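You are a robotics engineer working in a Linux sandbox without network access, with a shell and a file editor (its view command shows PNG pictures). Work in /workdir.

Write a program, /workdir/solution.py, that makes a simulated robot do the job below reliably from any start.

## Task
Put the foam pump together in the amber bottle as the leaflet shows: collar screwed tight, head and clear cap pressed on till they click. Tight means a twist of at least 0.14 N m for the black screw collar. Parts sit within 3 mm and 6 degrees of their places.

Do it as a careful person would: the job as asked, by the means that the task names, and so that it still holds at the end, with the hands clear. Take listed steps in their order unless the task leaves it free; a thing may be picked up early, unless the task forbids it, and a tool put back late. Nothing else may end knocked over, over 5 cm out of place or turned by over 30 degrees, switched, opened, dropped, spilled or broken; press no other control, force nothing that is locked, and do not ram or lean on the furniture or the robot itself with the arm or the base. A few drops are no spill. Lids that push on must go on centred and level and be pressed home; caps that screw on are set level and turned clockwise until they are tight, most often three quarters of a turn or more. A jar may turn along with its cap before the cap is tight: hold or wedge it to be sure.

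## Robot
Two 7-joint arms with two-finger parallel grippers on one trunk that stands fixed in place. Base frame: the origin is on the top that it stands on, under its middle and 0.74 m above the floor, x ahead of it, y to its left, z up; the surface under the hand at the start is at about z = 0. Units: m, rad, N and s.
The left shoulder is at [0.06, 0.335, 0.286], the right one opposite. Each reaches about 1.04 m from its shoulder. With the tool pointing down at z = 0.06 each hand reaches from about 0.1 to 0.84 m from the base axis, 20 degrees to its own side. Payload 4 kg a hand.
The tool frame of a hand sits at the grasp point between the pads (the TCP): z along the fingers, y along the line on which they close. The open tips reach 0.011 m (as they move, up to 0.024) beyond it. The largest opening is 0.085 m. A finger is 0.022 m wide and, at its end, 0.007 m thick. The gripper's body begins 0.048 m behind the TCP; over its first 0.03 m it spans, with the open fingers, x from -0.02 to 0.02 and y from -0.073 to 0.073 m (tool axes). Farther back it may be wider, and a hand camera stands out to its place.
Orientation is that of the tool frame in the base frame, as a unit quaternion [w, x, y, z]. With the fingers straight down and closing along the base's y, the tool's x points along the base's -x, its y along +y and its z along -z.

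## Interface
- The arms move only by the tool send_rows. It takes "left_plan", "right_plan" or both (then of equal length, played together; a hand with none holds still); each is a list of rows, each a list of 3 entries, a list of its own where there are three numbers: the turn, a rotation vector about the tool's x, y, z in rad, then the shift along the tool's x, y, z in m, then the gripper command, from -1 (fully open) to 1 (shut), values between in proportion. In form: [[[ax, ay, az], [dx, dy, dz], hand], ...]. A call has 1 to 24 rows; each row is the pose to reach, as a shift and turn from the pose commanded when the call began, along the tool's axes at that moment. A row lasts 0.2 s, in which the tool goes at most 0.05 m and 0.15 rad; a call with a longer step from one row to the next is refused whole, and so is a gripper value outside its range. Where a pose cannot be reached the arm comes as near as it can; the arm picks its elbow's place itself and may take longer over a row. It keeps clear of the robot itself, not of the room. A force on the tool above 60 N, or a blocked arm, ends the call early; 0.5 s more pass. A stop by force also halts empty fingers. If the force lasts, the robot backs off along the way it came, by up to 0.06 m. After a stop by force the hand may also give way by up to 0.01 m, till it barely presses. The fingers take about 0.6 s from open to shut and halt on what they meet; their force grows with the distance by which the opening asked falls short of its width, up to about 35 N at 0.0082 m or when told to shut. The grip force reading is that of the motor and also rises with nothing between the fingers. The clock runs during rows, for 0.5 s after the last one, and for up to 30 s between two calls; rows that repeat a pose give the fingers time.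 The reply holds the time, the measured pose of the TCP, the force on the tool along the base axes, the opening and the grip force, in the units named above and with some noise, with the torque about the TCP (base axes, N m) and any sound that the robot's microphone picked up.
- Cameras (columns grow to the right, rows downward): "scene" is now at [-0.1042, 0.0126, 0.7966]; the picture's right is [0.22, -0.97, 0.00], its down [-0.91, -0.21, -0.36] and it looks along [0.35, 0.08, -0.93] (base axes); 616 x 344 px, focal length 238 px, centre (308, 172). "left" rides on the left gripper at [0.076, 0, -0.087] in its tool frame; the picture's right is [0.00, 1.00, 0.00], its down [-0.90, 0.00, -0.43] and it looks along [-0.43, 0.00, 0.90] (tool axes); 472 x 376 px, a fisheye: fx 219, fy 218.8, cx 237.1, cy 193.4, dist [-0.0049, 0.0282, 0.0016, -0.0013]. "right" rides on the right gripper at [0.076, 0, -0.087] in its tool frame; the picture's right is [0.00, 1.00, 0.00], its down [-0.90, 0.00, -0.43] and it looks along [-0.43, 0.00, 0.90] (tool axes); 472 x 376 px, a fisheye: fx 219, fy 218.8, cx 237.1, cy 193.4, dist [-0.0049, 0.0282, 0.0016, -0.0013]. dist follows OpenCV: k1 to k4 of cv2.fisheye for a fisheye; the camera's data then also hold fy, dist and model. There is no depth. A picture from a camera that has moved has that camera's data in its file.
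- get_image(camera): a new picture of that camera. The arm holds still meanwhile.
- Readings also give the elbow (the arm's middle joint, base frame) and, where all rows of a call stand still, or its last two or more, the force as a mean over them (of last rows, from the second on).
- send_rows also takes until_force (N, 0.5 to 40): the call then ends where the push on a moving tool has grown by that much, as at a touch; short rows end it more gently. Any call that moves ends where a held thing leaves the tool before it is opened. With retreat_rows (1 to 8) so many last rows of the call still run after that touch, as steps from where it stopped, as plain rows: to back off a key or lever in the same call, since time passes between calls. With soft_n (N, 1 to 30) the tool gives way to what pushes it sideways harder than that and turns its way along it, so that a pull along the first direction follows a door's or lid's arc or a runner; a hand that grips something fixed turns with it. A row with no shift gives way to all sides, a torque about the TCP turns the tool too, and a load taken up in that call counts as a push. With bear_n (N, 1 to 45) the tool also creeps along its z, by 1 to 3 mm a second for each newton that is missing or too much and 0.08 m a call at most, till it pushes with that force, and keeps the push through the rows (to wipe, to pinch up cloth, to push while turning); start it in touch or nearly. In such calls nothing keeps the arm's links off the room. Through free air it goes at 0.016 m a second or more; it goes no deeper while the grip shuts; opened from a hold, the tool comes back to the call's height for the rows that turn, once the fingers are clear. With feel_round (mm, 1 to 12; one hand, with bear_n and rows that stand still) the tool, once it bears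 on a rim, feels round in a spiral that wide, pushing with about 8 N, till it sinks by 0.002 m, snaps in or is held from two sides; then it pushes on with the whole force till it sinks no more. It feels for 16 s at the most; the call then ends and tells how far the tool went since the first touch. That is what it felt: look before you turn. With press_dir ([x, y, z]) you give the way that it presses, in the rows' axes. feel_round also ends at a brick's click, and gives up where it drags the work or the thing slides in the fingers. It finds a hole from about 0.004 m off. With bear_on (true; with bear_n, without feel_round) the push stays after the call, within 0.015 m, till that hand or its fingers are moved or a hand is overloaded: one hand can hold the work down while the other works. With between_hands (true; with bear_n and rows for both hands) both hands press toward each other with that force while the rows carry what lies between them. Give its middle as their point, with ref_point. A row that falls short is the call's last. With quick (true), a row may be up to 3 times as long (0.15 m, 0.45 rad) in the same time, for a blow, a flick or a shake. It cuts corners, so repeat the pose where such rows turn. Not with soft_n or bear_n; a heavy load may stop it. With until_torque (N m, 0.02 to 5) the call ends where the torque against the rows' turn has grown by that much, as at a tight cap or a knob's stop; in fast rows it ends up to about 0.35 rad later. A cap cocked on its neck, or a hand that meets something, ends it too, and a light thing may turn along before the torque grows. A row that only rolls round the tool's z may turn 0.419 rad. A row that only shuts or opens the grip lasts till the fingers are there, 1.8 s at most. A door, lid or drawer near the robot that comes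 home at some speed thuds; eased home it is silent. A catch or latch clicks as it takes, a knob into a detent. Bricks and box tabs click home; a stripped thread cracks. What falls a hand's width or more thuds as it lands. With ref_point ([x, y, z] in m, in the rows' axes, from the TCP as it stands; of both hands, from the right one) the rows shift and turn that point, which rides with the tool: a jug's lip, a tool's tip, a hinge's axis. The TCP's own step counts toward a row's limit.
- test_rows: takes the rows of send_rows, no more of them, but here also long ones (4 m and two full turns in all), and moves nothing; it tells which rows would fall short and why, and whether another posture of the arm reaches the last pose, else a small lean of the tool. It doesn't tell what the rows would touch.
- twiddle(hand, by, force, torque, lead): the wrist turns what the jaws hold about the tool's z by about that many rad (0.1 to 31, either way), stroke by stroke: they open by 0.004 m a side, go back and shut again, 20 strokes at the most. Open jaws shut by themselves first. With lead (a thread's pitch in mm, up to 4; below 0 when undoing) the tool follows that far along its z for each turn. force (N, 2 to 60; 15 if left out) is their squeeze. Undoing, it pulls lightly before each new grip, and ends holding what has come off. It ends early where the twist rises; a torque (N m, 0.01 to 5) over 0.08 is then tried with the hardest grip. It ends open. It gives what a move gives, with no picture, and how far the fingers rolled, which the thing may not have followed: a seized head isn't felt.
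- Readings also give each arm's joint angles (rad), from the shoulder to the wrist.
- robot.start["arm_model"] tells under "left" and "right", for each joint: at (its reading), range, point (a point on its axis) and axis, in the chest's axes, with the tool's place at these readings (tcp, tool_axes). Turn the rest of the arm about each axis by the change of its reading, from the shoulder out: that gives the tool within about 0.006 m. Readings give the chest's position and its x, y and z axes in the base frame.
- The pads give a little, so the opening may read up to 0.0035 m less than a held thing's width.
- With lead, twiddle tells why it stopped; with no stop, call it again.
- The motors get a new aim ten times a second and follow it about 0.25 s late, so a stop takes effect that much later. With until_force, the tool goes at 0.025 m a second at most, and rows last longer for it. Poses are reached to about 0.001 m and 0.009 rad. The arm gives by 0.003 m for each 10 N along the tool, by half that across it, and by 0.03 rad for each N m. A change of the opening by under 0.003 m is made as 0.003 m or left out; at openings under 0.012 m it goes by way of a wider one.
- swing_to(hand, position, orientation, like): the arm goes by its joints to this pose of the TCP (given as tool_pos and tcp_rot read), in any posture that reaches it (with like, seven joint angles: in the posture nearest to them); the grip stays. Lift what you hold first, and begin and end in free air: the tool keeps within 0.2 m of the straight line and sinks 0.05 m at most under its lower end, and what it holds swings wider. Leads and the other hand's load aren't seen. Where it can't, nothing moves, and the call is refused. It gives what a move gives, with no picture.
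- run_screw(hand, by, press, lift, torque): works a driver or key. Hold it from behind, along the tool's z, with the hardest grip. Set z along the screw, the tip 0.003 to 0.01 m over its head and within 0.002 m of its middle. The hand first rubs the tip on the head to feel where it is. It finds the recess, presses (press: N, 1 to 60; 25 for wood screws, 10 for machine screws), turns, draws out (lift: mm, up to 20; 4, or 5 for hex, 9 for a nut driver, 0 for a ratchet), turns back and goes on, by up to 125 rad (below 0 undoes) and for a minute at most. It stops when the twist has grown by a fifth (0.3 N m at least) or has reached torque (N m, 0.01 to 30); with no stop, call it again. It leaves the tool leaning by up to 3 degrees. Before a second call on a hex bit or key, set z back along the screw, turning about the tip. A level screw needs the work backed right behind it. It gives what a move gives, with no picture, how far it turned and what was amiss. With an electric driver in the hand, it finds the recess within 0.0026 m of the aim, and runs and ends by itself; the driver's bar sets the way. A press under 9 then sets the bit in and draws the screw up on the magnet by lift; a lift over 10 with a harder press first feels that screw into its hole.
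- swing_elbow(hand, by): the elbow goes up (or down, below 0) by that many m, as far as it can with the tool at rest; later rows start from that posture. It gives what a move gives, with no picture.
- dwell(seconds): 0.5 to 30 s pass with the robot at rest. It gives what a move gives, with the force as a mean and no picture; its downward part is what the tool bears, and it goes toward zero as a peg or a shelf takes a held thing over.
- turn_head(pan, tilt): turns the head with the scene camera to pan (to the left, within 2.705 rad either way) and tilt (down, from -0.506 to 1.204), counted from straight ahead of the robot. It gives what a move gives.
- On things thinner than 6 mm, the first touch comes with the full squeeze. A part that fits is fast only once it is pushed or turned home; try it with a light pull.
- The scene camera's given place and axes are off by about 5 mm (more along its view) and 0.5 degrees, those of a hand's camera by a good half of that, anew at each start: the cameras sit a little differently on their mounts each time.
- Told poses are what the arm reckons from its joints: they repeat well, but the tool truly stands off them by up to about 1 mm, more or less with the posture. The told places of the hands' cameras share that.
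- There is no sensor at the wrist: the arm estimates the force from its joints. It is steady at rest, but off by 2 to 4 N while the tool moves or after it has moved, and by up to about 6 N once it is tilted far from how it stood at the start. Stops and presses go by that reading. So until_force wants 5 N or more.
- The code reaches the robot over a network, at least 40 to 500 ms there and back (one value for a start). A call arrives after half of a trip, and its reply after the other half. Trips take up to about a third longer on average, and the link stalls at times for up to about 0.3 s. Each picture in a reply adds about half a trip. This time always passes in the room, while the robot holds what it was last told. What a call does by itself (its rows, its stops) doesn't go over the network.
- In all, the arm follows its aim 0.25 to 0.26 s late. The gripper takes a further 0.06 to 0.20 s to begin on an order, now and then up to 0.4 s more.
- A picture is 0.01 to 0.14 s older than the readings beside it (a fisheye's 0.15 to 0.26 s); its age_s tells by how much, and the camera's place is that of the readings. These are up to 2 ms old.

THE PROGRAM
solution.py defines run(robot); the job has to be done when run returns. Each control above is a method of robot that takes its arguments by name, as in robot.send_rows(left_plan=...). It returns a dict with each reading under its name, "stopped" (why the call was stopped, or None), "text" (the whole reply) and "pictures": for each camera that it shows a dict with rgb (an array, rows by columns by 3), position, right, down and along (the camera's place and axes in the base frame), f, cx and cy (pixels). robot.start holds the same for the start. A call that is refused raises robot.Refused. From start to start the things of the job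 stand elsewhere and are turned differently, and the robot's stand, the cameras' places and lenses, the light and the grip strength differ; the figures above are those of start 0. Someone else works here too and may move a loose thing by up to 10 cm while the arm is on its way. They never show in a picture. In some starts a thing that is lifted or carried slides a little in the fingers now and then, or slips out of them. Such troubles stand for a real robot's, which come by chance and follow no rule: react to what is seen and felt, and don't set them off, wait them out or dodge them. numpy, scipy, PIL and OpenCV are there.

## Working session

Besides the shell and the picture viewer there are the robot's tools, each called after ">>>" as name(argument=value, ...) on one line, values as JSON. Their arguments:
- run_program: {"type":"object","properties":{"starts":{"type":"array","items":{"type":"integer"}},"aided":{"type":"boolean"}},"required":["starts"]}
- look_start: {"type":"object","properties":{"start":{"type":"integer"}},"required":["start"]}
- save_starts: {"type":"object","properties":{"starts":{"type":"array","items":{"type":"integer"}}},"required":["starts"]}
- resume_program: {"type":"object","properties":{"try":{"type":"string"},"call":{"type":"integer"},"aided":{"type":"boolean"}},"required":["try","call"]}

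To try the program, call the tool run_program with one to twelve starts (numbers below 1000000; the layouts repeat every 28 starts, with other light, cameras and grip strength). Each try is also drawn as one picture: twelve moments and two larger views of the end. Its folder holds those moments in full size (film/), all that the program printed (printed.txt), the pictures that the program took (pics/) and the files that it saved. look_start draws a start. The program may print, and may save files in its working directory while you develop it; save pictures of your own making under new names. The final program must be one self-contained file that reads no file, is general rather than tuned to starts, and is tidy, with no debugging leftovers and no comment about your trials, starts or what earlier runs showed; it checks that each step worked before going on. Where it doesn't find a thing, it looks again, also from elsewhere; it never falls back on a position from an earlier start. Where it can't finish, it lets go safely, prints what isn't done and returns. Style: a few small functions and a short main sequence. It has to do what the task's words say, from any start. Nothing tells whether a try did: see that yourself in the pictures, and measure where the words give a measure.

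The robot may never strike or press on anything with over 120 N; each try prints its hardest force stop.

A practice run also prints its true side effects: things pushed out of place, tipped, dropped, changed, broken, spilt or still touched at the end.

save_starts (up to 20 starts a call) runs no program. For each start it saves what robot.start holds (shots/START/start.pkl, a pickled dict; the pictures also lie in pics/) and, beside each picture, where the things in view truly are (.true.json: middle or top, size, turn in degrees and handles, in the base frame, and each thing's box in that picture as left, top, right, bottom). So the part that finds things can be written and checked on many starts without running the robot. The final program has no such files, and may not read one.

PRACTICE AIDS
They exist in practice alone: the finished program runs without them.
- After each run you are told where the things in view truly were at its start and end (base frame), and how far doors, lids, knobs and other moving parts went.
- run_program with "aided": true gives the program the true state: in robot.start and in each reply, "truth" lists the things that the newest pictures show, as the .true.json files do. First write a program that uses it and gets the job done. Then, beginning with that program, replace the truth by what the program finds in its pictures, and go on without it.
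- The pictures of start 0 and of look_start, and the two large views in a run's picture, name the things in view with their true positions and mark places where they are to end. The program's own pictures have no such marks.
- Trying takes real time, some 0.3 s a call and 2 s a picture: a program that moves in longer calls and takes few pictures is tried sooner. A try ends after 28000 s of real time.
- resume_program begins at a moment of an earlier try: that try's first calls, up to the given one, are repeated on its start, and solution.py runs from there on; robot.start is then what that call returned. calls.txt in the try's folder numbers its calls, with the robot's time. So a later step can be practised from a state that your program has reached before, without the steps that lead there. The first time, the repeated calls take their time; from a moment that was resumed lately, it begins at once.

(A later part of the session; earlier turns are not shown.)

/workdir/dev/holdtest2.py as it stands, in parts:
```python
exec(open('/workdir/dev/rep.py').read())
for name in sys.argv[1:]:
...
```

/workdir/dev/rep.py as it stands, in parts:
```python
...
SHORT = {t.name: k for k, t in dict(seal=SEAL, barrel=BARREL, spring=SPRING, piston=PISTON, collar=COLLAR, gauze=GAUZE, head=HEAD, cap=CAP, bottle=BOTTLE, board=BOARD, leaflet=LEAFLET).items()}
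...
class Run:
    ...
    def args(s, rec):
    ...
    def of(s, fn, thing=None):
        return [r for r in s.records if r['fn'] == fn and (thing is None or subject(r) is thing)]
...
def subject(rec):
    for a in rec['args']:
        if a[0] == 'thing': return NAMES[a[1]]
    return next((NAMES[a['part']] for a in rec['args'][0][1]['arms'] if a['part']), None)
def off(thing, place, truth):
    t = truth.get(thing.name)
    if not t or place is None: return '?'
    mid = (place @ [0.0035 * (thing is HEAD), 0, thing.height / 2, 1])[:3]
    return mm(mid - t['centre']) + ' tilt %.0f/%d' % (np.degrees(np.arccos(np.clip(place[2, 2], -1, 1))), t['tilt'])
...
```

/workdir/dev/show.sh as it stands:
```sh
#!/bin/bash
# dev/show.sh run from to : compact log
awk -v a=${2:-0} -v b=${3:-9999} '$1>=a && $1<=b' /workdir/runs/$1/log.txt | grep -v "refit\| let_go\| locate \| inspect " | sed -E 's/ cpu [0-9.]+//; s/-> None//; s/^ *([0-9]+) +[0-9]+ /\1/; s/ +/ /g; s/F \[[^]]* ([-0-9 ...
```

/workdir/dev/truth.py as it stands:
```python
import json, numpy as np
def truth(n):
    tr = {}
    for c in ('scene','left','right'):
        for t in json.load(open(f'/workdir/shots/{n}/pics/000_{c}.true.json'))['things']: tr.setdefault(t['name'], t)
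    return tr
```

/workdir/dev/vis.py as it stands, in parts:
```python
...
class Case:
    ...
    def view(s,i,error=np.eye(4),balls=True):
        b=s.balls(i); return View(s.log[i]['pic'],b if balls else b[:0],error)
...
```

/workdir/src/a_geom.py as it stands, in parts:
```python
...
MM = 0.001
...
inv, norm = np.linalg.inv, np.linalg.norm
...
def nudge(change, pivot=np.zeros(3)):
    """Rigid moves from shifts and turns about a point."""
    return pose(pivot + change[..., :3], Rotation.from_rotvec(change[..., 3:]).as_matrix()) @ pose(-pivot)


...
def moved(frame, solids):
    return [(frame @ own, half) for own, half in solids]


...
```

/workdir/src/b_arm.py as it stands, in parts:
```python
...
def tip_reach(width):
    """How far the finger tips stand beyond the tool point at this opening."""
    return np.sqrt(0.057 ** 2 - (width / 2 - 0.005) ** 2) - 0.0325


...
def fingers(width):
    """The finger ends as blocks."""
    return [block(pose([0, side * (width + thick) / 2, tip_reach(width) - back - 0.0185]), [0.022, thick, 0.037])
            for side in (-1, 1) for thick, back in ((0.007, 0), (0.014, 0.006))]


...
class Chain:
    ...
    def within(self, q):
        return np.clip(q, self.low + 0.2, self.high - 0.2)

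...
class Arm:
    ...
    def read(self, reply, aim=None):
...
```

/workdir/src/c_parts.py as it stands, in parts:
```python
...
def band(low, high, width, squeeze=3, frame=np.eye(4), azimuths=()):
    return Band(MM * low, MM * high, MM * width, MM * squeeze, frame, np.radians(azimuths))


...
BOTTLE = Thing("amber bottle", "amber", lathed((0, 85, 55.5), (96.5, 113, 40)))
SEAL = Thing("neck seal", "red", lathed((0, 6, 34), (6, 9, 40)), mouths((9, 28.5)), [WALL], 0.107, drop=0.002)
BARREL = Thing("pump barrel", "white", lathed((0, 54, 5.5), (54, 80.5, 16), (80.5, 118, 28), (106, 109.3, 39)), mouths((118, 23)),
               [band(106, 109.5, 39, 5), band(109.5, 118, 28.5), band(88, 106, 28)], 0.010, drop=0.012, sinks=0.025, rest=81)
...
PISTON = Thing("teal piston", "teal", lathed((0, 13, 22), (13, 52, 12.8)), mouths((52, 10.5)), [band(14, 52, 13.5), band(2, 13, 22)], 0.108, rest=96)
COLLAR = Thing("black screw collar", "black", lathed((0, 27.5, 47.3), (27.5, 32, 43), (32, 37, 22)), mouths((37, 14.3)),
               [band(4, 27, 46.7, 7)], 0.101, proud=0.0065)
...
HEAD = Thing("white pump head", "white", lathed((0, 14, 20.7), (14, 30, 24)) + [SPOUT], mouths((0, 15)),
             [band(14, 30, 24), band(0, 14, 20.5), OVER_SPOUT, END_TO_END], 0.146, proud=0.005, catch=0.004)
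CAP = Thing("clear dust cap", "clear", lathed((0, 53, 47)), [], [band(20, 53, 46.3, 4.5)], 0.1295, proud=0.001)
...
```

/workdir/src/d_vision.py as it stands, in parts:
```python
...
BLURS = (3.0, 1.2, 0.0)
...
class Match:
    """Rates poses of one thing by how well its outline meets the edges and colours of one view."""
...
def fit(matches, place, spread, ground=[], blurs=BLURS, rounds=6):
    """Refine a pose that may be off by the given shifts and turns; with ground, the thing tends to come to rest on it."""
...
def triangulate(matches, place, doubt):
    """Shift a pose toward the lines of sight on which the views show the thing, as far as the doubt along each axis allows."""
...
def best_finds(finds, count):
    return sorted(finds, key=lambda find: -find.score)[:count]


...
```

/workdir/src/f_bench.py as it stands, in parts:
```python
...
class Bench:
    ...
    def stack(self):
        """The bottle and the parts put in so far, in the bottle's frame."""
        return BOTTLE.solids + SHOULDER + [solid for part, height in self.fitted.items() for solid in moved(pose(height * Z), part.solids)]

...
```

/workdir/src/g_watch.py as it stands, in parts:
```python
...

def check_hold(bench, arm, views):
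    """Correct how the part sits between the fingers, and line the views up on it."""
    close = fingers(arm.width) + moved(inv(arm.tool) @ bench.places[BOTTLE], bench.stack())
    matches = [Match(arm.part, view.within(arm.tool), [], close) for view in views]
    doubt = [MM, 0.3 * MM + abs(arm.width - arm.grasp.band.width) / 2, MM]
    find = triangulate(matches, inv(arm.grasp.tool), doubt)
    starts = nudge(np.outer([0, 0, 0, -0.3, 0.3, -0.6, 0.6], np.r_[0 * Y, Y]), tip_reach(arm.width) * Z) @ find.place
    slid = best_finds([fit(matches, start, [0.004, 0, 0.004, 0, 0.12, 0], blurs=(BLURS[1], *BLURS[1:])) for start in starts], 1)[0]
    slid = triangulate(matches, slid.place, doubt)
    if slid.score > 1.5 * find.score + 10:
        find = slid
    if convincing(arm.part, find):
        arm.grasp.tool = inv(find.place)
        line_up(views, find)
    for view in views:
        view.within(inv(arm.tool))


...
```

```bash
cd /workdir; cat > dev/holdtest3.py <<'EOF'
exec(open('/workdir/dev/rep.py').read())
for name in sys.argv[1:]:
    try: r = Run(name)
    except Exception as e: continue
    last = None
    for rec in r.of('check_hold'):
        if last and rec['call'] - last[0] < 100 and subject(rec) is last[1]: continue
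        last = rec['call'], subject(rec)
        if subject(rec) not in (COLLAR, CAP, PISTON, HEAD, BARREL, SEAL): continue
        bench, arm, views = r.args(rec)
        part = arm.part; t = rec['truth'][part.name]
        close = fingers(arm.width) + moved(inv(arm.tool) @ bench.places[BOTTLE], bench.stack())
        matches = [Match(arm.part, view.within(arm.tool), [], close) for view in views]
        doubt = [MM, 0.3 * MM + abs(arm.width - arm.grasp.band.width) / 2, MM]
        find = triangulate(matches, inv(arm.grasp.tool), doubt)
        starts = nudge(np.outer([0, 0, 0, -0.3, 0.3, -0.6, 0.6], np.r_[0 * Y, Y]), tip_reach(arm.width) * Z) @ find.place
        slid = best_finds([fit(matches, start, [0.004, 0, 0.004, 0, 0.12, 0], blurs=(BLURS[1], *BLURS[1:])) for start in starts], 1)[0]
        slid = triangulate(matches, slid.place, doubt)
        print(name, rec['call'], SHORT[part.name], len(views), 'find %.0f/%.0f' % (find.score, find.length), off(part, arm.tool @ find.place, rec['truth']), '| slid %.0f/%.0f' % (slid.score, slid.length), off(part, arm.tool @ slid.place, rec['truth']), 'ratio %.2f' % (slid.score / max(find.score, 1)), flush=True)
EOF
cat dev/par.sh; ls -d runs/07[25]_* runs/067_* | xargs -n1 basename > /tmp/names.txt; wc -l /tmp/names.txt; (head -18 /tmp/names.txt | OMP_NUM_THREADS=1 xargs python3 dev/holdtest3.py > /tmp/h1.txt 2>&1 &) ; tail -n +19 /tmp/names.txt | OMP_NUM_THREADS=1 xargs python3 dev/holdtest3.py > /tmp/h2.txt 2>&1; sleep 20; cat /tmp/h1.txt /tmp/h2.txt | grep collar
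```

```text
#!/bin/bash
# dev/par.sh script [starts...]
export OMP_NUM_THREADS=1 OPENBLAS_NUM_THREADS=1; s=$1; shift; a=(${@:-$(seq 0 27)}); e=(); o=()
for i in "${!a[@]}"; do if ((i%2)); then o+=(${a[i]}); else e+=(${a[i]}); fi; done
python3 $s ${e[@]} > /tmp/a.txt & python3 $s ${o[@]} > /tmp/b.txt; wait; sort -s -n -k1,1 /tmp/a.txt /tmp/b.txt
36 /tmp/names.txt
067_start50 210 collar 2 find 207/1146 [-1.0 -2.2 0.3] tilt 0/1 | slid 275/1139 [-0.6 -1.5 0.2] tilt 3/1 ratio 1.32
067_start51 196 collar 2 find 259/1157 [-0.5 -0.8 -0.5] tilt 0/0 | slid 248/1121 [-0.7 -1.8 -1.5] tilt 1/0 ratio 0.96
067_start52 160 collar 2 find 267/1194 [-0.2 0.2 -1.0] tilt 0/0 | slid 283/1192 [-0.2 -0.7 -2.0] tilt 1/0 ratio 1.06
067_start53 251 collar 2 find 288/1153 [0.2 0.0 -0.6] tilt 0/0 | slid 297/1145 [0.4 0.4 -0.7] tilt 1/0 ratio 1.03
067_start54 176 collar 2 find 282/1149 [0.8 -0.4 -1.2] tilt 0/0 | slid 301/1143 [0.9 -0.6 -1.6] tilt 1/0 ratio 1.07
067_start55 183 collar 1 find 173/885 [0.1 -0.1 -0.3] tilt 0/0 | slid 190/883 [0.4 -0.3 -0.9] tilt 1/0 ratio 1.10
067_start56 176 collar 2 find 236/1147 [-1.1 -0.5 -0.9] tilt 0/0 | slid 248/1145 [-1.1 -0.3 -0.6] tilt 1/0 ratio 1.05
067_start59 192 collar 1 find 219/860 [-0.1 -0.5 -0.3] tilt 0/0 | slid 232/860 [0.7 -2.1 -3.2] tilt 1/0 ratio 1.06
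067_start60 193 collar 2 find 281/1161 [-0.7 0.4 0.1] tilt 0/0 | slid 280/1156 [-0.7 0.5 -0.0] tilt 0/0 ratio 1.00
067_start61 469 collar 2 find 220/1159 [0.5 -0.5 -0.0] tilt 0/2 | slid 272/1154 [1.1 -0.5 0.1] tilt 3/2 ratio 1.24
067_start63 168 collar 2 find 217/1119 [0.0 -0.6 -0.0] tilt 0/0 | slid 220/1119 [0.1 -0.5 0.1] tilt 0/0 ratio 1.01
072_start47 400 collar 2 find 281/1175 [-0.3 -0.2 -0.8] tilt 0/0 | slid 300/1172 [-0.3 -0.4 -1.2] tilt 1/0 ratio 1.07
072_start56 231 collar 2 find 282/1191 [0.1 -0.2 -1.6] tilt 0/0 | slid 282/1188 [-0.1 -0.3 -1.6] tilt 0/0 ratio 1.00
072_start57 334 collar 2 find 188/824 [0.6 1.8 0.8] tilt 0/4 | slid 200/758 [0.5 1.6 0.4] tilt 5/4 ratio 1.06
072_start58 224 collar 2 find 257/1128 [0.2 -0.0 -1.5] tilt 0/0 | slid 282/1125 [0.2 0.0 -1.8] tilt 1/0 ratio 1.09
072_start60 341 collar 2 find 153/1119 [2.4 0.5 -0.2] tilt 0/5 | slid 221/1088 [-0.1 0.6 -0.6] tilt 5/5 ratio 1.44
072_start61 214 collar 1 find 161/787 [-0.5 -0.3 -0.5] tilt 0/1 | slid 186/779 [-0.2 -0.6 -0.5] tilt 1/1 ratio 1.15
072_start62 218 collar 2 find 243/1181 [-0.8 -0.0 -0.8] tilt 0/0 | slid 233/1131 [-0.9 -0.8 -1.9] tilt 2/0 ratio 0.96
072_start63 202 collar 2 find 239/1121 [0.1 -0.3 0.5] tilt 0/0 | slid 243/1113 [0.2 -0.5 0.8] tilt 0/0 ratio 1.02
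072_start66 222 collar 1 find 178/807 [-1.3 0.7 0.9] tilt 0/0 | slid 196/802 [1.1 -0.4 -2.4] tilt 1/0 ratio 1.10
075_start67 200 collar 2 find 337/1239 [1.5 0.7 -1.6] tilt 0/0 | slid 343/1241 [1.8 0.8 -2.5] tilt 1/0 ratio 1.02
075_start68 170 collar 1 find 164/822 [-0.2 -0.5 0.5] tilt 0/0 | slid 179/818 [-1.2 0.2 -1.9] tilt 1/0 ratio 1.09
075_start69 212 collar 2 find 242/1191 [-0.4 -0.4 -0.4] tilt 0/0 | slid 252/1185 [-0.2 -1.2 -1.1] tilt 1/0 ratio 1.04
075_start70 192 collar 2 find 256/1157 [0.3 -0.3 -0.1] tilt 0/0 | slid 256/1157 [0.4 -0.5 -0.2] tilt 0/0 ratio 1.00
075_start71 184 collar 1 find 143/819 [-1.6 1.2 -0.7] tilt 0/0 | slid 161/821 [-2.6 1.8 -2.2] tilt 1/0 ratio 1.12
075_start83 185 collar 2 find 274/1142 [0.0 -0.9 -0.2] tilt 0/0 | slid 284/1127 [0.0 -1.5 -0.9] tilt 1/0 ratio 1.04
075_start86 197 collar 2 find 222/1159 [-0.4 0.8 -0.8] tilt 0/0 | slid 229/1155 [-0.6 0.8 -1.0] tilt 0/0 ratio 1.03
075_start88 186 collar 2 find 275/1150 [-0.7 0.2 0.5] tilt 0/0 | slid 273/1153 [-0.7 0.8 1.1] tilt 0/0 ratio 0.99
075_start91 175 collar 2 find 184/1154 [0.8 -0.9 -2.2] tilt 0/4 | slid 250/1162 [0.2 0.1 -1.5] tilt 4/4 ratio 1.36
075_start91 308 collar 2 find 128/1177 [-0.6 1.0 -1.7] tilt 0/4 | slid 239/1191 [0.1 1.8 -1.4] tilt 4/4 ratio 1.86
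075_start93 211 collar 1 find 198/860 [-0.8 0.9 0.0] tilt 0/0 | slid 212/863 [-1.6 1.2 -1.3] tilt 1/0 ratio 1.07
075_start94 190 collar 1 find 206/836 [-1.1 -0.3 0.2] tilt 0/0 | slid 230/833 [0.4 -1.1 -2.3] tilt 2/0 ratio 1.12
```

```bash
cd /workdir; cat /tmp/h1.txt /tmp/h2.txt | grep -v collar | awk '$NF>1.15' | sort -k3,3 -s | cut -c1-150; cat /tmp/h1.txt /tmp/h2.txt | wc -l
```

```text
067_start52 78 barrel 1 find 95/472 [0.9 -0.1 -0.4] tilt 0/0 | slid 113/463 [1.1 -4.1 -0.2] tilt 4/0 ratio 1.18
067_start54 84 barrel 2 find 339/976 [-0.3 0.5 0.2] tilt 0/2 | slid 398/978 [-0.5 0.4 0.2] tilt 2/2 ratio 1.17
067_start61 248 barrel 1 find 61/348 [8.7 -0.1 -1.9] tilt 0/10 | slid 92/334 [0.6 0.3 -1.0] tilt 10/10 ratio 1.51
072_start62 98 barrel 2 find 141/1273 [-2.8 1.4 0.1] tilt 0/4 | slid 183/1221 [-0.5 1.1 -0.2] tilt 6/4 ratio 1.29
067_start50 386 cap 1 find 95/449 [1.0 -0.1 0.3] tilt 0/1 | slid 117/454 [0.6 -1.7 -5.0] tilt 2/1 ratio 1.23
067_start63 453 cap 2 find 81/521 [-1.0 0.9 0.1] tilt 0/1 | slid 95/547 [2.0 -0.9 -3.9] tilt 1/1 ratio 1.17
072_start61 582 cap 2 find 30/520 [3.5 -1.0 -4.8] tilt 0/13 | slid 161/564 [-0.5 0.1 -0.2] tilt 13/13 ratio 5.40
072_start63 598 cap 2 find 47/614 [-0.1 -0.4 -0.3] tilt 0/1 | slid 68/611 [-1.7 4.0 2.7] tilt 4/1 ratio 1.44
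075_start70 657 cap 2 find 18/589 [-1.4 1.3 -1.7] tilt 0/3 | slid 55/642 [-0.8 0.5 -0.5] tilt 3/3 ratio 3.12
067_start61 575 head 2 find 106/350 [-0.7 0.2 -1.1] tilt 0/1 | slid 126/345 [-1.2 0.5 -1.1] tilt 4/1 ratio 1.19
067_start63 403 head 2 find 101/416 [-0.3 0.6 -1.4] tilt 0/1 | slid 118/421 [-0.3 0.6 -2.2] tilt 3/1 ratio 1.16
072_start47 536 head 2 find 106/447 [-0.5 0.1 -1.8] tilt 0/1 | slid 124/411 [0.6 2.6 -5.8] tilt 4/1 ratio 1.17
072_start56 439 head 2 find 111/445 [-1.6 -0.5 -0.2] tilt 0/1 | slid 135/446 [-1.9 0.6 -0.8] tilt 3/1 ratio 1.21
072_start58 399 head 2 find 17/420 [7.3 -5.6 2.7] tilt 0/34 | slid 109/445 [0.1 -0.2 -0.4] tilt 34/34 ratio 6.41
072_start60 477 head 2 find 74/420 [-0.0 -0.6 -0.3] tilt 0/1 | slid 105/432 [-1.3 0.1 -1.1] tilt 4/1 ratio 1.42
072_start61 495 head 2 find 93/354 [-0.5 -0.0 -0.8] tilt 0/1 | slid 108/349 [-0.7 0.2 -1.1] tilt 4/1 ratio 1.16
075_start71 415 head 2 find 104/476 [-1.2 1.3 -1.1] tilt 0/1 | slid 124/478 [-2.6 2.0 -1.7] tilt 3/1 ratio 1.19
075_start83 320 head 2 find 83/402 [-0.7 0.6 -0.7] tilt 0/1 | slid 99/388 [-2.4 0.4 0.0] tilt 5/1 ratio 1.18
075_start86 391 head 2 find 111/493 [-0.4 0.6 -0.2] tilt 0/1 | slid 136/493 [-0.7 0.9 0.0] tilt 3/1 ratio 1.22
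075_start88 395 head 2 find 76/470 [-0.9 0.4 -0.1] tilt 0/2 | slid 107/468 [-1.8 0.7 -0.2] tilt 4/2 ratio 1.41
075_start93 492 head 2 find 50/422 [1.0 -0.9 0.2] tilt 0/19 | slid 154/417 [-1.0 -0.2 0.4] tilt 17/19 ratio 3.06
075_start94 390 head 1 find 69/330 [7.2 -0.1 0.1] tilt 0/1 | slid 101/371 [4.5 -0.4 0.3] tilt 2/1 ratio 1.46
072_start61 186 piston 2 find 109/421 [-0.6 0.4 0.4] tilt 0/3 | slid 164/435 [-0.1 0.3 0.2] tilt 3/3 ratio 1.50
072_start63 173 piston 2 find 114/424 [0.9 -0.5 0.4] tilt 0/3 | slid 147/428 [0.7 0.5 1.0] tilt 4/3 ratio 1.29
196
```

```bash
cd /workdir; cat dev/aid.py; cat dev/subs.py; cat dev/dry.py; cat dev/dropdry.py; cp -r src /tmp/src_ctx18; grep -h "moved bottle" runs/075_*/log.txt | cut -c1-120 | head -40
```

```text
# ---- dev aids
NAMES = {t.name: t for t in PARTS + [BOTTLE, BOARD, LEAFLET]}
def true_pose(t, head=None):
    thing = NAMES[t['name']]; c = np.array(t['centre']); yaw = np.radians(t['yaw']); tilt = np.radians(t['tilt'])
    if thing in (BOARD, LEAFLET, BOTTLE): return pose(c * [1, 1, 0]) @ turn(Z, yaw)
    if t['tilt'] < 3: F = turn(Z, yaw)
    elif t['tilt'] > 170: F = turn(Z, yaw + np.pi / 2 * (thing is HEAD)) @ turn(X, np.pi)
    elif thing is HEAD:
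        h = yaw - np.pi / 2 if head is None else head
        F = turn(Z, h) @ turn(Y, tilt) @ turn(Z, np.sign(np.sin(yaw - h)) * np.radians(66))
    else: F = turn(Z, 0. if head is None else head) @ turn(Y, tilt)
    return pose(c) @ F @ pose(-thing.height / 2 * Z - 0.0035 * X * (thing is HEAD))
def true_room(bench, board):
    B = abs(board[1, 0]) < 0.9
    bench.furnish(turn(Z, np.pi / 4) @ pose([0.126, -0.211, 0]) if B else pose([0.336, 0.2, 0]))
def true_bench(robot, truth, heads={}):
    bench = Bench(robot)
    for t in truth:
        if t['centre'][2] < 0.5 and t['name'] in NAMES: bench.places[NAMES[t['name']]] = true_pose(t, heads.get(t['name']))
    if BOARD not in bench.places:
        s, g = bench.places[SEAL], bench.places[SPRING]
        bench.places[BOARD] = pose((s @ [0.105, 0.04, 0, 1])[:3] * [1, 1, 0], s[:3, :3])
    for part in (SEAL, SPRING, GAUZE):
        bench.places.setdefault(part, bench.places[BOARD] @ pose(MM * np.array(STATIONS[part])))
    true_room(bench, bench.places[BOARD])
    for arm in bench.arms: bench.choose_parking(arm)
    return bench
def said(rep):
    extra = {k: v for k, v in rep.items() if not k.startswith(('left', 'right', 'chest', 'head', 'text', 'pictures', 'truth', 'stopped')) and k != 't'}
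    lines = [l for l in rep['text'].split('\n') if not l.startswith(('left', 'right', 'chest', 'head', 't:', 'stopped'))]
    if extra or lines: print('   TEXT:', ' | '.join(lines), extra)
_swing = Arm.swing
def logged_swing(self, q, halvings=3):
    q0 = self.q
    try: ok = _swing(self, q, halvings)
    except Trouble:
        tl = self.chain.forward(np.array([q0, q]))[0]
        print('STOPPED swing', self.side, np.round(q0, 2), np.round(q, 2), np.round(tl[:, :3, 3], 3)); raise
    if halvings == 3 and (not ok or VERBOSE): print('swing', ok, self.side, np.round(q0, 2).tolist(), np.round(q, 2).tolist(), 'got', np.round(self.q, 2).tolist(), np.round(self.tool[:3, 3], 3), self.reply['t'])
    return ok
Arm.swing = logged_swing
VERBOSE = False
def sub(f, a, b):
    f='/workdir/'+f; s=open(f).read(); assert s.count(a)==1,(f,a,s.count(a)); open(f,'w').write(s.replace(a,b))
def between(f, a, b, new):
    f='/workdir/'+f; s=open(f).read(); i=s.index(a); j=s.index(b,i) if b else len(s); open(f,'w').write(s[:i]+new+s[j:])
"""Planning dry run of whole layouts."""
import sys, pickle, time, json, glob
sys.path.insert(0,'/workdir/dev')
from truth import truth
exec(''.join(open(f).read() for f in sorted(glob.glob('/workdir/src/[a-f]_*.py')))+open('/workdir/dev/aid.py').read())
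class R: pass
def mk(n):
    r=R(); r.start=pickle.load(open(f'/workdir/shots/{n}/start.pkl','rb')); b=Bench(r); T=truth(n)
    b.places={NAMES[k]:v for k,v in pickle.load(open(f'/workdir/dev/found/found{n}.pkl','rb'))[0].items()}
    b.places[LEAFLET]=true_pose(T[LEAFLET.name])
    for p in PARTS:
        b.places.setdefault(p,b.station(p))
        if norm((b.places[p]-b.station(p))[:3,3])<.005 and b.places[p][2,2]>.99: b.places[p]=b.station(p)
    true_room(b,b.places[BOARD])
    for a in b.arms: b.choose_parking(a)
    return b
def put_at(a,q): a.q=q; a.tool=a.aim=a.chain.forward(q[None])[0][0]
def trip(b,a,q):
    for m in (0.025,0.018,0.012,0.008):
        w=b.way(a,q,[m])
        if w: put_at(a,q); return '' if m==.025 else '(m%d)'%(1000*m)
    put_at(a,q); return '(NOWAY)'
def to(a,tool): put_at(a,a.chain.follow(a.q[None],tool)[0][0])
def send(b,a,q):
    o=b.other(a); return ('' if b.parked(o) else trip(b,o,b.parking[o]))+trip(b,a,q)
def take(b,part,p):
    c,a,g,q=p; a.width=g.opening; s=send(b,a,q); T=b.places[part]@g.tool; to(a,T); to(a,lifted(T,b.lift(part))); a.part,a.grasp,a.width=part,g,g.band.width; del b.places[part]
    return '%s%.0f g%.1f op%.0f'%(a.side[0],1000*g.band.width,g.cost,500*(g.opening-g.band.width))+s
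if __name__=='__main__':
  for n in map(int,sys.argv[1:]):
    t0=time.time(); b=mk(n); out=[''.join(trip(b,a,b.parking[a]) for a in b.arms)]
    for part in PARTS:
        s=SHORT=part.name.split()[-1][:4]+':'
        for k in range(3):
            p=b.plan_direct(part)
            if p: break
            p,st=next(((p,st) for st in (True,False) for p in [b.plan_shift(part,st)] if p),(None,None))
            if not p: s+='NOPLAN'; break
            s+=take(b,part,p); a=p[1]; d=b.plan_set_down(a,part,p[2],st)
            if not d: s+='NOSET'; a.part=None; p=None; break
            s+=send(b,a,d[1])+(' stand ' if st else ' lie '); b.places[part]=d[2]; a.part=None; p=None
        if p:
            s+=take(b,part,p); a=p[1]; d=b.plan_put(a,part,p[2]); s+=send(b,a,d[1]) if d else 'NOPUT'; a.part=None
        b.places.pop(part,None); b.fitted[part]=part.seat+part.proud
        if part is COLLAR:
            h=b.fitted[part]+.009+tip_reach(.047); p,sh=next(((p,sh) for sh in b.roomy_shifts() for p in [b.plan_hold(h,sh)] if p),(None,None))
            if not p: s+=' NOHOLD'
            else:
                a=p[1]; a.width=OPEN; s+=' hold '+a.side[0]+send(b,a,p[2]); to(a,p[3]); to(a,p[4]@p[3]); a.width=.055; o=b.other(a); P=b.places[BOTTLE]; b.places[BOTTLE]=pose(sh)@P; d=b.plan_above(o,b.over_bottle(h),a.balls()); o.width=.07
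                s+=' bk%.0f'%(1000*norm((p[3]-P)[:2,3])); s+=' sh%.0f base %.0f c%.1f'%(1000*norm(sh),1000*(.06+distance(b.over_bottle(.1),ARM_BASES)),p[0])+(trip(b,o,d[2])+' lk%.0f'%(1000*apart(o.balls()[:19],a.balls()[:19])) if d else 'NOABOVE'); s+=trip(b,o,b.parking[o]); put_at(a,p[2]); b.places[BOTTLE]=P
        elif part.proud:
            p=best_of((b.plan_above(a,b.over_bottle(part.seat+part.height+tip_reach(0))) for a in b.arms),2); s+=(send(b,p[1],p[2]) if p else ' NOPRESS')
        b.fitted[part]=part.seat; out.append(s)
    print(n,'%.0fs'%(time.time()-t0),' | '.join(out),flush=True)
"""Planning dry run for parts dropped at random."""
import sys
src=open('/workdir/dev/dry.py').read().split("if __name__")[0]; exec(src)
exec(open('/workdir/src/d_vision.py').read())
rng=np.random.default_rng(int(sys.argv[1]))
for n in map(int,sys.argv[1:]):
    b0=mk(n); t0=time.time(); out=[]
    for a in b0.arms: put_at(a,b0.parking[a])
    P0=dict(b0.places)
    for i,part in enumerate(PARTS):
      for rep in range(2):
        b=b0; b.places={k:v for k,v in P0.items() if k not in PARTS[:i+1]}; b.fitted={p:p.seat for p in PARTS[:i]}
        for a in b.arms: put_at(a,b.parking[a]); a.part=None; a.width=OPEN
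        ground=moved(b.table[0],TOP.solids)+moved(b.places[BOARD],BOARD.solids)
        for k in range(200):
            s=rng.uniform(); c=((1-s)*P0[part][:3,3]+s*P0[BOTTLE][:3,3])*[1,1,0]+np.r_[rng.normal(0,.06,2),0]
            kind=rng.choice(['lie','lie','lie','up','down']) if part in (HEAD,COLLAR,CAP) else 'up' if part is SEAL else 'lie'
            if kind=='down' and part is CAP: kind='lie'
            F={'lie':lying(part)@turn(Z,rng.choice([-1.16,1.16])*(part is HEAD)),'up':np.eye(4),'down':turn(X,np.pi)}[kind]
            place=settled(part,pose(c)@turn(Z,rng.uniform(0,7))@F,ground)
            sk=carry(place,part.skin); fl=distance(sk*[1,1,0]+.005*Z,ground)<0
            if (fl.all() or not fl.any()) and distance(sk,b.things()+MAST+ARM_BASES).min()>-.0002 and distance(sk,[b.table]).max()<0: break
        b.places[part]=place; s=part.name.split()[-1][:4]+' '+kind+' at %s gap%.0f:'%(np.round(c[:2],2),1000*distance(sk[sk[:,2]>sk[:,2].min()+.004],[x for x in b.things(part) if x[1][2]>.0046 or x[0][2,3]>.005 or not fl.any()]+MAST+ARM_BASES).min())
        for k in range(3):
            p=b.plan_direct(part)
            if p: break
            p,st=next(((p,st) for st in (True,False) for p in [b.plan_shift(part,st)] if p),(None,None))
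            if not p: s+='NOPLAN'; break
            s+=take(b,part,p); a=p[1]; d=b.plan_set_down(a,part,p[2],st)
            if not d: s+='NOSET'; a.part=None; p=None; break
            s+=send(b,a,d[1])+(' stand ' if st else ' lie '); b.places[part]=d[2]; a.part=None; p=None
        else: s+='LOOP'
        if p:
            s+=take(b,part,p); a=p[1]; d=b.plan_put(a,part,p[2]); s+=send(b,a,d[1]) if d else 'NOPUT'; a.part=None
        print(n,s,flush=True)
 214   663      TRUTH moved bottle [0.151, 0.177, 0.057] -> [0.194, 0.135, 0.057] tilt 0
 287   846      TRUTH moved bottle [0.194, 0.135, 0.057] -> [0.151, 0.177, 0.057] tilt 0
 231   660      TRUTH moved bottle [0.16, -0.228, 0.057] -> [0.194, -0.146, 0.057] tilt 0
 412   935      TRUTH moved bottle [0.194, -0.147, 0.057] -> [0.161, -0.229, 0.057] tilt 0
 217   710      TRUTH moved bottle [0.12, -0.206, 0.057] -> [0.154, -0.123, 0.057] tilt 0
 304   912      TRUTH moved bottle [0.154, -0.123, 0.057] -> [0.117, -0.206, 0.057] tilt 0
```

```bash
cd /workdir; for r in runs/075_*; do echo $r $(grep -c stroke $r/log.txt); grep "stroke" $r/log.txt | tail -2 | cut -c12-190; done
```

```text
runs/075_start67 11
     stroke False miss [0.0 -0.1 -0.4] -0.00 F [ 2.1 -0.4 -0.2] felt [] [0.185, -0.146, 0.12] 0 160.0 q [-1.54 -0.66 -2.59  1.6  -0.39  0.99  3.01]
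     stroke True miss [0.2 0.4 -0.6] -1.39 F [ 1.2 -1.8 -0.1] felt [0.33 0.24 0.39 0.23 0.52] [0.185, -0.145, 0.12] 0 148.0 q [-1.35 -0.76 -2.25  1.59 -0.64  1.11  1.81]
runs/075_start68 9
     stroke False miss [0.4 0.4 0.0] -0.00 F [-1.2 -2.7 -0.5] felt [] [0.221, -0.181, 0.12] 0 -19.0 q [-1.58 -0.76 -2.53  1.43 -0.46  1.09  3.07]
     stroke True miss [0.4 -0.0 0.0] -0.95 F [-1.7 -1.4 -0.7] felt [0.03 0.28 0.42] [0.221, -0.181, 0.119] 0 -56.0 q [-1.48 -0.83 -2.32  1.42 -0.62  1.17  2.24]
runs/075_start69 9
     stroke False miss [0.0 -0.2 0.1] -0.00 F [0.2 0.9 0.1] felt [] [0.185, 0.133, 0.12] 0 -65.0 q [-1.33 -0.76 -2.21  1.63 -0.67  1.1  -1.49]
     stroke True miss [-0.1 -0.2 -0.1] -0.80 F [-0.3  0.  -2.1] felt [0.1  0.29 0.35 0.33 0.4  0.32 0.31 0.2  0.46] [0.185, 0.133, 0.119] 0 -107.0 q [-1.41 -0.7  -2.38  1.64 -0.55
runs/075_start70 10
     stroke False miss [0.3 0.7 -0.2] -0.00 F [-2.4 -1.6  1. ] felt [] [0.195, 0.136, 0.12] 0 -41.0 q [ 0.62  1.27 -1.65  1.6   1.26  1.64  1.67]
     stroke True miss [0.9 -0.1 -0.7] -1.04 F [0.8 1.4 0.2] felt [0.22 0.23 0.25 0.34 0.34 0.4 ] [0.194, 0.135, 0.119] 0 -63.0 q [ 0.64  1.37 -1.77  1.61  1.35  1.76  2.66]
runs/075_start71 10
     stroke False miss [1.5 0.4 -0.2] -0.00 F [ 0.7 -1.8 -0.9] felt [] [0.206, -0.179, 0.121] 0 56.0 q [-1.55 -0.75 -2.54  1.45 -0.45  1.08 -0.1 ]
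     stroke True miss [1.4 -0.1 -0.5] -0.14 F [ 1.2 -1.5 -0.7] felt [ 0.08  0.14  0.22 -0.04  0.31  0.36  0.36  0.48] [0.207, -0.179, 0.12] 0 -23.0 q [-1.54 -0.75 -2.51  1.46 -0.4
runs/075_start83 9
     stroke False miss [0.2 -0.1 0.0] -0.00 F [2.  0.2 0.7] felt [] [0.165, 0.143, 0.12] 0 -121.0 q [-1.28 -0.78 -2.19  1.61 -0.68  1.12 -1.01]
     stroke True miss [0.4 0.0 -0.5] -0.93 F [0.9 1.  0.5] felt [0.03 0.28 0.33 0.38 0.46] [0.165, 0.143, 0.119] 0 -157.0 q [-1.4  -0.69 -2.43  1.62 -0.51  1.02 -0.21]
runs/075_start86 9
     stroke False miss [0.3 0.2 -0.2] -0.00 F [ 1.1 -1.6  2. ] felt [] [0.151, 0.135, 0.12] 0 10.0 q [-1.23 -0.77 -2.17  1.65 -0.69  1.11 -1.01]
     stroke True miss [0.4 0.4 0.0] -0.99 F [0.7 0.4 0.6] felt [0.36 0.53] [0.151, 0.134, 0.12] 0 -25.0 q [-1.34 -0.68 -2.39  1.66 -0.53  1.01 -0.16]
runs/075_start88 9
     stroke False miss [0.1 0.2 0.4] -0.00 F [0.6 0.9 1.1] felt [] [0.218, -0.191, 0.12] 0 -99.0 q [-1.7  -0.74 -2.77  1.39 -0.28  1.06  2.92]
     stroke True miss [0.1 0.3 0.0] -1.00 F [ 1.5  0.4 -1. ] felt [-0.02  0.31  0.34  0.31  0.12  0.31  0.37  0.5 ] [0.218, -0.191, 0.119] 0 -125.0 q [-1.58 -0.78 -2.54  1.39 -0.4
runs/075_start89 0
runs/075_start91 9
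     stroke False miss [0.5 -0.2 0.1] 0.00 F [-0.7 -2.7 -1.8] felt [] [0.193, 0.11, 0.12] 0 -1.0 q [-1.29 -0.78 -2.09  1.7  -0.74  1.13 -1.39]
     stroke True miss [1.0 0.4 0.2] -0.90 F [-0.7 -0.5 -0.1] felt [0.02 0.24 0.27 0.37 0.38 0.44] [0.192, 0.109, 0.119] 0 -39.0 q [-1.38 -0.69 -2.29  1.7  -0.6   1.03 -0.6 ]
runs/075_start93 9
     stroke False miss [1.4 -8.8 -1.5] -0.06 F [3.8 4.5 4.7] felt [-0.04 -0.06  0.02  0.02  0.12  0.06 -0.   -0.02  0.03  0.03 -0.   -0.02  0.01  0.01  0.04 -0.02] [0.187, -0.149,
     stroke True miss [1.8 -1.2 1.8] -0.55 F [1.2 1.2 3.4] felt [0.14 0.22 0.36 0.37 0.57] [0.195, -0.147, 0.12] 0 -60.0 q [-1.64 -0.64 -2.75  1.6  -0.27  0.95  2.9 ]
runs/075_start94 10
     stroke False miss [0.9 0.4 -0.3] -0.00 F [ 0.5 -0.4  2.1] felt [] [0.154, -0.123, 0.12] 0 -63.0 q [-1.42 -0.62 -2.52  1.7  -0.44  0.95 -0.13]
     stroke True miss [1.5 -0.3 -0.6] -0.98 F [ 0.9 -0.6  1.9] felt [0.18 0.32 0.38 0.6 ] [0.154, -0.123, 0.119] 0 -95.0 q [-1.28 -0.7  -2.27  1.7  -0.61  1.04 -0.96]
```

```bash
cd /workdir; dev/show.sh 075_start93 222 420 200 | grep -v "grip " | cut -c1-260; grep "stroke" runs/075_start93/log.txt | cut -c1-300
```

```text
227 confirm bottle -> q0.18/987 [-2.0 0.7 -0.5] tilt 0/0
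229 move right touch 6.0 True at [164.1 -229.5 40.9] short [-0.5 0.1 -0.4] Fz 2. w [85.1]
230 slide_bottle right 
231 TRUTH moved bottle [0.16, -0.228, 0.057] -> [0.194, -0.146, 0.057] tilt 0
231 TRUTH moved barrel [0.159, -0.228, 0.069] -> [0.194, -0.145, 0.069] tilt 0
231 TRUTH moved piston [0.159, -0.228, 0.134] -> [0.194, -0.145, 0.134] tilt 0
231 TRUTH moved collar [0.16, -0.228, 0.126] -> [0.194, -0.146, 0.126] tilt 0
231 move right touch 18.0 True at [198.1 -148.1 41.0] short [0.1 0.3 -0.3] Fz 1.3 w [55.3]
231 twist_collar left 
236 confirm bottle -> q0.19/995 [-1.2 0.2 -0.5] tilt 0/0
238 move left touch 6.0 True at [194.2 -146.6 137.5] short [0.4 -0.8 -0.4] Fz 2.7 w [70.5]
241 move left touch None False at [194.0 -146.2 137.2] short [0.2 -0.4 0.0] Fz 2.7 w [46.0]
247 move left touch None False at [190.6 -146.9 137.7] short [-3.4 -0.7 0.5] Fz 2.2 w [46.0]
252 move left touch None False at [187.5 -147.7 138.4] short [-3.1 -0.8 0.7] Fz 2.7 w [46.0]
257 move left touch None False at [185.5 -147.8 138.6] short [-2.0 -0.1 0.2] Fz 3.4 w [46.0]
257 stroke False miss [0.1 -8.6 -1.4] -0.06 Fz 3.4 felt [ 0. -0.06 -0.05 -0.06 0.04 0.02 0.02 0.04 0.02 0.03 0.01 -0.04 -0.02 -0.02 -0.02 0. ] [0.186, -0.148, 0.126] 4 -88.0 q [-1.78 -0.6 -3.05 1.6 0.
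258 TRUTH moved piston [0.185, -0.148, 0.135] -> [0.19, -0.145, 0.135] tilt 2
258 TRUTH moved collar [0.186, -0.148, 0.126] -> [0.19, -0.145, 0.126] tilt 3
261 move left touch None False at [190.2 -146.6 134.8] short [-3.6 -0.8 -1.6] Fz 1.3 w [46.4]
267 move left touch None False at [187.3 -147.0 135.5] short [-2.9 -0.4 0.7] Fz 2.1 w [46.4]
272 move left touch None False at [183.6 -146.9 135.5] short [-3.7 0.1 0.0] Fz 4. w [46.4]
277 move left touch None False at [181.4 -147.1 135.9] short [-2.2 -0.2 0.4] Fz 6.7 w [46.4]
277 stroke False miss [1.8 -12.4 0.5] -0.02 Fz 6.7 felt [-0.12 -0.19 -0.08 -0.1 -0.06 -0.08 -0.07 -0.13 -0.03 -0.03 -0.07 -0.06 -0.12 -0.12 -0.04 -0.04] [0.182, -0.148, 0.126] 5 -178.0 q [-1.74 -0.61 
278 TRUTH moved piston [0.181, -0.148, 0.136] -> [0.187, -0.144, 0.135] tilt 4
278 TRUTH moved collar [0.182, -0.148, 0.126] -> [0.188, -0.144, 0.126] tilt 4
280 TRUTH moved piston [0.187, -0.144, 0.135] -> [0.19, -0.146, 0.135] tilt 3
280 TRUTH moved collar [0.188, -0.145, 0.126] -> [0.191, -0.147, 0.125] tilt 2
281 move left touch None False at [189.8 -146.7 133.7] short [-4.0 -0.9 -1.9] Fz 2.7 w [46.0]
286 move left touch None False at [187.2 -147.8 134.1] short [-2.6 -1.1 0.4] Fz 3.9 w [46.0]
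291 move left touch None False at [185.2 -147.9 134.4] short [-2.0 -0.1 0.3] Fz 2.3 w [46.0]
296 move left touch None False at [181.6 -148.1 134.5] short [-3.6 -0.2 0.1] Fz 5. w [46.0]
297 stroke False miss [0.8 -12.5 1.1] -0.04 Fz 5.2 felt [ 0. -0.02 -0.08 -0.04 -0.03 -0.08 -0.02 -0.04 0. -0.03 0.02 0.02 -0. 0.02 -0.05 -0.05] [0.182, -0.149, 0.125] 5 92.0 q [-1.75 -0.61 -3.05 1.6 0
298 TRUTH moved piston [0.181, -0.148, 0.136] -> [0.187, -0.145, 0.135] tilt 4
298 TRUTH moved collar [0.182, -0.149, 0.125] -> [0.188, -0.145, 0.125] tilt 4
301 move left touch None False at [189.7 -146.6 134.2] short [-4.1 -0.8 -0.7] Fz 1.7 w [46.0]
306 move left touch None False at [187.1 -147.2 134.6] short [-2.6 -0.6 0.4] Fz 2.7 w [46.0]
311 move left touch None False at [185.1 -147.2 134.8] short [-2.0 0.0 0.2] Fz 5. w [46.0]
316 move left touch None False at [181.1 -147.8 135.2] short [-4.0 -0.6 0.4] Fz 4.5 w [46.0]
317 stroke False miss [1.3 -12.9 -0.3] -0.03 Fz 4.2 felt [-0.02 -0.05 -0.02 -0.08 -0.06 -0.08 -0.06 -0.08 -0.04 -0.05 -0.01 -0.01 0.04 -0.01 0.08 0.06] [0.182, -0.148, 0.125] 6 1.0 q [-1.74 -0.61 -3.0
318 TRUTH moved piston [0.18, -0.148, 0.136] -> [0.186, -0.144, 0.135] tilt 4
318 TRUTH moved collar [0.182, -0.148, 0.125] -> [0.187, -0.145, 0.124] tilt 4
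319 move left touch None False at [188.8 -147.9 133.9] short [-5.0 -2.1 -1.0] Fz 3. w [70.5]
320 TRUTH moved piston [0.187, -0.144, 0.135] -> [0.189, -0.147, 0.135] tilt 3
320 TRUTH moved collar [0.188, -0.145, 0.124] -> [0.191, -0.147, 0.124] tilt 3
321 move left touch None False at [192.5 -144.9 132.6] short [-1.3 0.9 -1.5] Fz 2.4 w [46.0]
327 move left touch None False at [189.8 -145.9 132.7] short [-2.7 -1.0 0.1] Fz 2.9 w [46.0]
332 move left touch None False at [187.1 -146.2 133.0] short [-2.7 -0.3 0.3] Fz 1.8 w [46.0]
337 move left touch None False at [184.9 -146.5 133.3] short [-2.2 -0.3 0.3] Fz 2.7 w [46.0]
337 stroke False miss [1.5 -8.8 0.8] -0.07 Fz 2.7 felt [ 0.07 0.05 0.11 0.12 0.06 -0.03 0.11 0.07 0.09 0.08 0.08 0.06 0.08 0.06 0.12 0.11] [0.186, -0.148, 0.124] 4 -86.0 q [-1.77 -0.61 -3.05 1.61 0.03
338 TRUTH moved piston [0.185, -0.148, 0.135] -> [0.189, -0.145, 0.135] tilt 3
338 TRUTH moved collar [0.186, -0.148, 0.124] -> [0.19, -0.145, 0.123] tilt 3
341 move left touch None False at [190.0 -146.3 134.0] short [-3.8 -0.5 0.7] Fz 2.8 w [46.4]
347 move left touch None False at [187.1 -146.7 134.2] short [-2.9 -0.4 0.2] Fz 4.4 w [46.4]
352 move left touch None False at [183.9 -147.2 134.5] short [-3.2 -0.5 0.3] Fz 2.5 w [46.4]
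357 move left touch None False at [181.7 -147.4 134.7] short [-2.2 -0.2 0.2] Fz 6.1 w [46.4]
357 stroke False miss [1.4 -12.1 -1.4] -0.03 Fz 6.1 felt [ 0.03 0.05 0.06 0.05 0.07 0.08 0.12 0.05 0.08 0.08 0.05 -0.02 -0.04 -0.09 -0.01 -0.01] [0.183, -0.148, 0.123] 5 -178.0 q [-1.74 -0.61 -3.04 1.
358 TRUTH moved piston [0.181, -0.148, 0.136] -> [0.187, -0.144, 0.135] tilt 4
358 TRUTH moved collar [0.183, -0.148, 0.123] -> [0.188, -0.145, 0.123] tilt 4
359 move left touch None False at [189.1 -148.9 132.3] short [-4.7 -3.1 -1.0] Fz 1.1 w [70.5]
360 TRUTH moved piston [0.187, -0.144, 0.135] -> [0.189, -0.146, 0.135] tilt 3
360 TRUTH moved collar [0.188, -0.145, 0.123] -> [0.19, -0.147, 0.122] tilt 3
361 move left touch None False at [193.2 -145.6 131.6] short [-0.6 0.2 -1.0] Fz 1.8 w [46.4]
367 move left touch None False at [190.4 -146.0 131.6] short [-2.8 -0.4 0.0] Fz 2.2 w [46.4]
373 move left touch None False at [187.1 -146.8 131.8] short [-3.3 -0.8 0.2] Fz 2.6 w [46.4]
377 stroke False miss [1.4 -8.8 0.5] -0.07 Fz 1.9 felt [-0.02 0. -0.07 -0.02 0.02 -0.08 -0.05 -0.01 0.03 0.02 0.01 0.01 0.03 0.01 0.08 0.06] [0.186, -0.148, 0.122] 4 95.0 q [-1.76 -0.61 -3.04 1.6 0.02
378 TRUTH moved piston [0.184, -0.147, 0.136] -> [0.188, -0.144, 0.135] tilt 3
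378 TRUTH moved collar [0.186, -0.148, 0.122] -> [0.19, -0.145, 0.122] tilt 3
379 move left touch None False at [187.9 -146.5 133.6] short [-5.9 -0.7 1.0] Fz 1.4 w [70.5]
381 move left touch None False at [193.2 -145.3 132.3] short [-0.6 0.5 0.5] Fz 2.5 w [46.0]
387 move left touch None False at [190.5 -146.1 132.8] short [-2.7 -0.8 0.5] Fz 2.9 w [46.0]
393 move left touch None False at [187.5 -146.8 133.1] short [-3.0 -0.7 0.3] Fz 5. w [46.0]
397 stroke False miss [1.4 -8.8 -1.5] -0.06 Fz 4.7 felt [-0.04 -0.06 0.02 0.02 0.12 0.06 -0. -0.02 0.03 0.03 -0. -0.02 0.01 0.01 0.04 -0.02] [0.187, -0.149, 0.121] 4 3.0 q [-1.77 -0.61 -3.04 1.61 0.03
398 TRUTH moved piston [0.185, -0.149, 0.135] -> [0.189, -0.145, 0.135] tilt 2
398 TRUTH moved collar [0.187, -0.149, 0.121] -> [0.191, -0.145, 0.121] tilt 2
400 move left touch None False at [187.7 -147.6 130.7] short [-6.1 -1.8 -1.1] Fz 2.3 w [46.0]
401 STOP send_rows stopped in row 16 (left hand): the torque grew by the amount asked; the commanded pose is now the measured one
401 move left touch None False at [191.3 -144.9 129.5] short [-2.5 0.9 -1.9] Fz 3.6 w [46.0]
406 stroke True miss [1.8 -1.2 1.8] -0.55 Fz 3.4 felt [0.14 0.22 0.36 0.37 0.57] [0.195, -0.147, 0.12] 0 -60.0 q [-1.64 -0.64 -2.75 1.6 -0.27 0.95 2.9 ]
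411 slide_bottle right 
412 TRUTH moved bottle [0.194, -0.147, 0.057] -> [0.161, -0.229, 0.057] tilt 0
412 TRUTH moved barrel [0.194, -0.146, 0.069] -> [0.16, -0.229, 0.069] tilt 0
412 TRUTH moved piston [0.194, -0.147, 0.134] -> [0.16, -0.229, 0.134] tilt 0
412 TRUTH moved collar [0.194, -0.147, 0.119] -> [0.161, -0.229, 0.119] tilt 0
412 move right touch 18.0 True at [163.7 -229.9 41.6] short [-0.9 -0.3 0.3] Fz 0.8 w [54.0]
420 confirm bottle -> q0.22/1792 [-0.4 0.1 -0.5] tilt 0/0
420 spot_fitted collar -> q0.25/1165 [-0.4 0.1 0.4] tilt 1/0 true [0.161, -0.229, 0.119]
420add gauze 
 257   706      stroke False miss [0.1 -8.6 -1.4] -0.06 F [5.3 2.2 3.4] felt [ 0.   -0.06 -0.05 -0.06  0.04  0.02  0.02  0.04  0.02  0.03  0.01 -0.04 -0.02 -0.02 -0.02  0.  ] [0.186, -0.148, 0.126] 4 -88.0 q [-1.78 -0.6  -3.05  1.6   0.03  0.93  3.09]
 277   733      stroke False miss [1.8 -12.4 0.5] -0.02 F [7.3 5.6 6.7] felt [-0.12 -0.19 -0.08 -0.1  -0.06 -0.08 -0.07 -0.13 -0.03 -0.03 -0.07 -0.06 -0.12 -0.12 -0.04 -0.04] [0.182, -0.148, 0.126] 5 -178.0 q [-1.74 -0.61 -3.04  1.6   0.07  0.94  3.08]
 297   759      stroke False miss [0.8 -12.5 1.1] -0.04 F [6.1 4.4 5.2] felt [ 0.   -0.02 -0.08 -0.04 -0.03 -0.08 -0.02 -0.04  0.   -0.03  0.02  0.02 -0.    0.02 -0.05 -0.05] [0.182, -0.149, 0.125] 5 92.0 q [-1.75 -0.61 -3.05  1.6   0.05  0.93  3.08]
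 317   785      stroke False miss [1.3 -12.9 -0.3] -0.03 F [6.1 5.3 4.2] felt [-0.02 -0.05 -0.02 -0.08 -0.06 -0.08 -0.06 -0.08 -0.04 -0.05 -0.01 -0.01  0.04 -0.01  0.08  0.06] [0.182, -0.148, 0.125] 6 1.0 q [-1.74 -0.61 -3.04  1.6   0.05  0.93  3.09]
 337   811      stroke False miss [1.5 -8.8 0.8] -0.07 F [4.2 5.5 2.7] felt [ 0.07  0.05  0.11  0.12  0.06 -0.03  0.11  0.07  0.09  0.08  0.08  0.06  0.08  0.06  0.12  0.11] [0.186, -0.148, 0.124] 4 -86.0 q [-1.77 -0.61 -3.05  1.61  0.03  0.92  3.09]
 357   837      stroke False miss [1.4 -12.1 -1.4] -0.03 F [6.5 6.9 6.1] felt [ 0.03  0.05  0.06  0.05  0.07  0.08  0.12  0.05  0.08  0.08  0.05 -0.02 -0.04 -0.09 -0.01 -0.01] [0.183, -0.148, 0.123] 5 -178.0 q [-1.74 -0.61 -3.04  1.6   0.06  0.94  3.08]
 377   866      stroke False miss [1.4 -8.8 0.5] -0.07 F [4.3 6.1 1.9] felt [-0.02  0.   -0.07 -0.02  0.02 -0.08 -0.05 -0.01  0.03  0.02  0.01  0.01  0.03  0.01  0.08  0.06] [0.186, -0.148, 0.122] 4 95.0 q [-1.76 -0.61 -3.04  1.6   0.02  0.93  3.09]
 397   892      stroke False miss [1.4 -8.8 -1.5] -0.06 F [3.8 4.5 4.7] felt [-0.04 -0.06  0.02  0.02  0.12  0.06 -0.   -0.02  0.03  0.03 -0.   -0.02  0.01  0.01  0.04 -0.02] [0.187, -0.149, 0.121] 4 3.0 q [-1.77 -0.61 -3.04  1.61  0.03  0.92  3.09]
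 406   908      stroke True miss [1.8 -1.2 1.8] -0.55 F [1.2 1.2 3.4] felt [0.14 0.22 0.36 0.37 0.57] [0.195, -0.147, 0.12] 0 -60.0 q [-1.64 -0.64 -2.75  1.6  -0.27  0.95  2.9 ]
```

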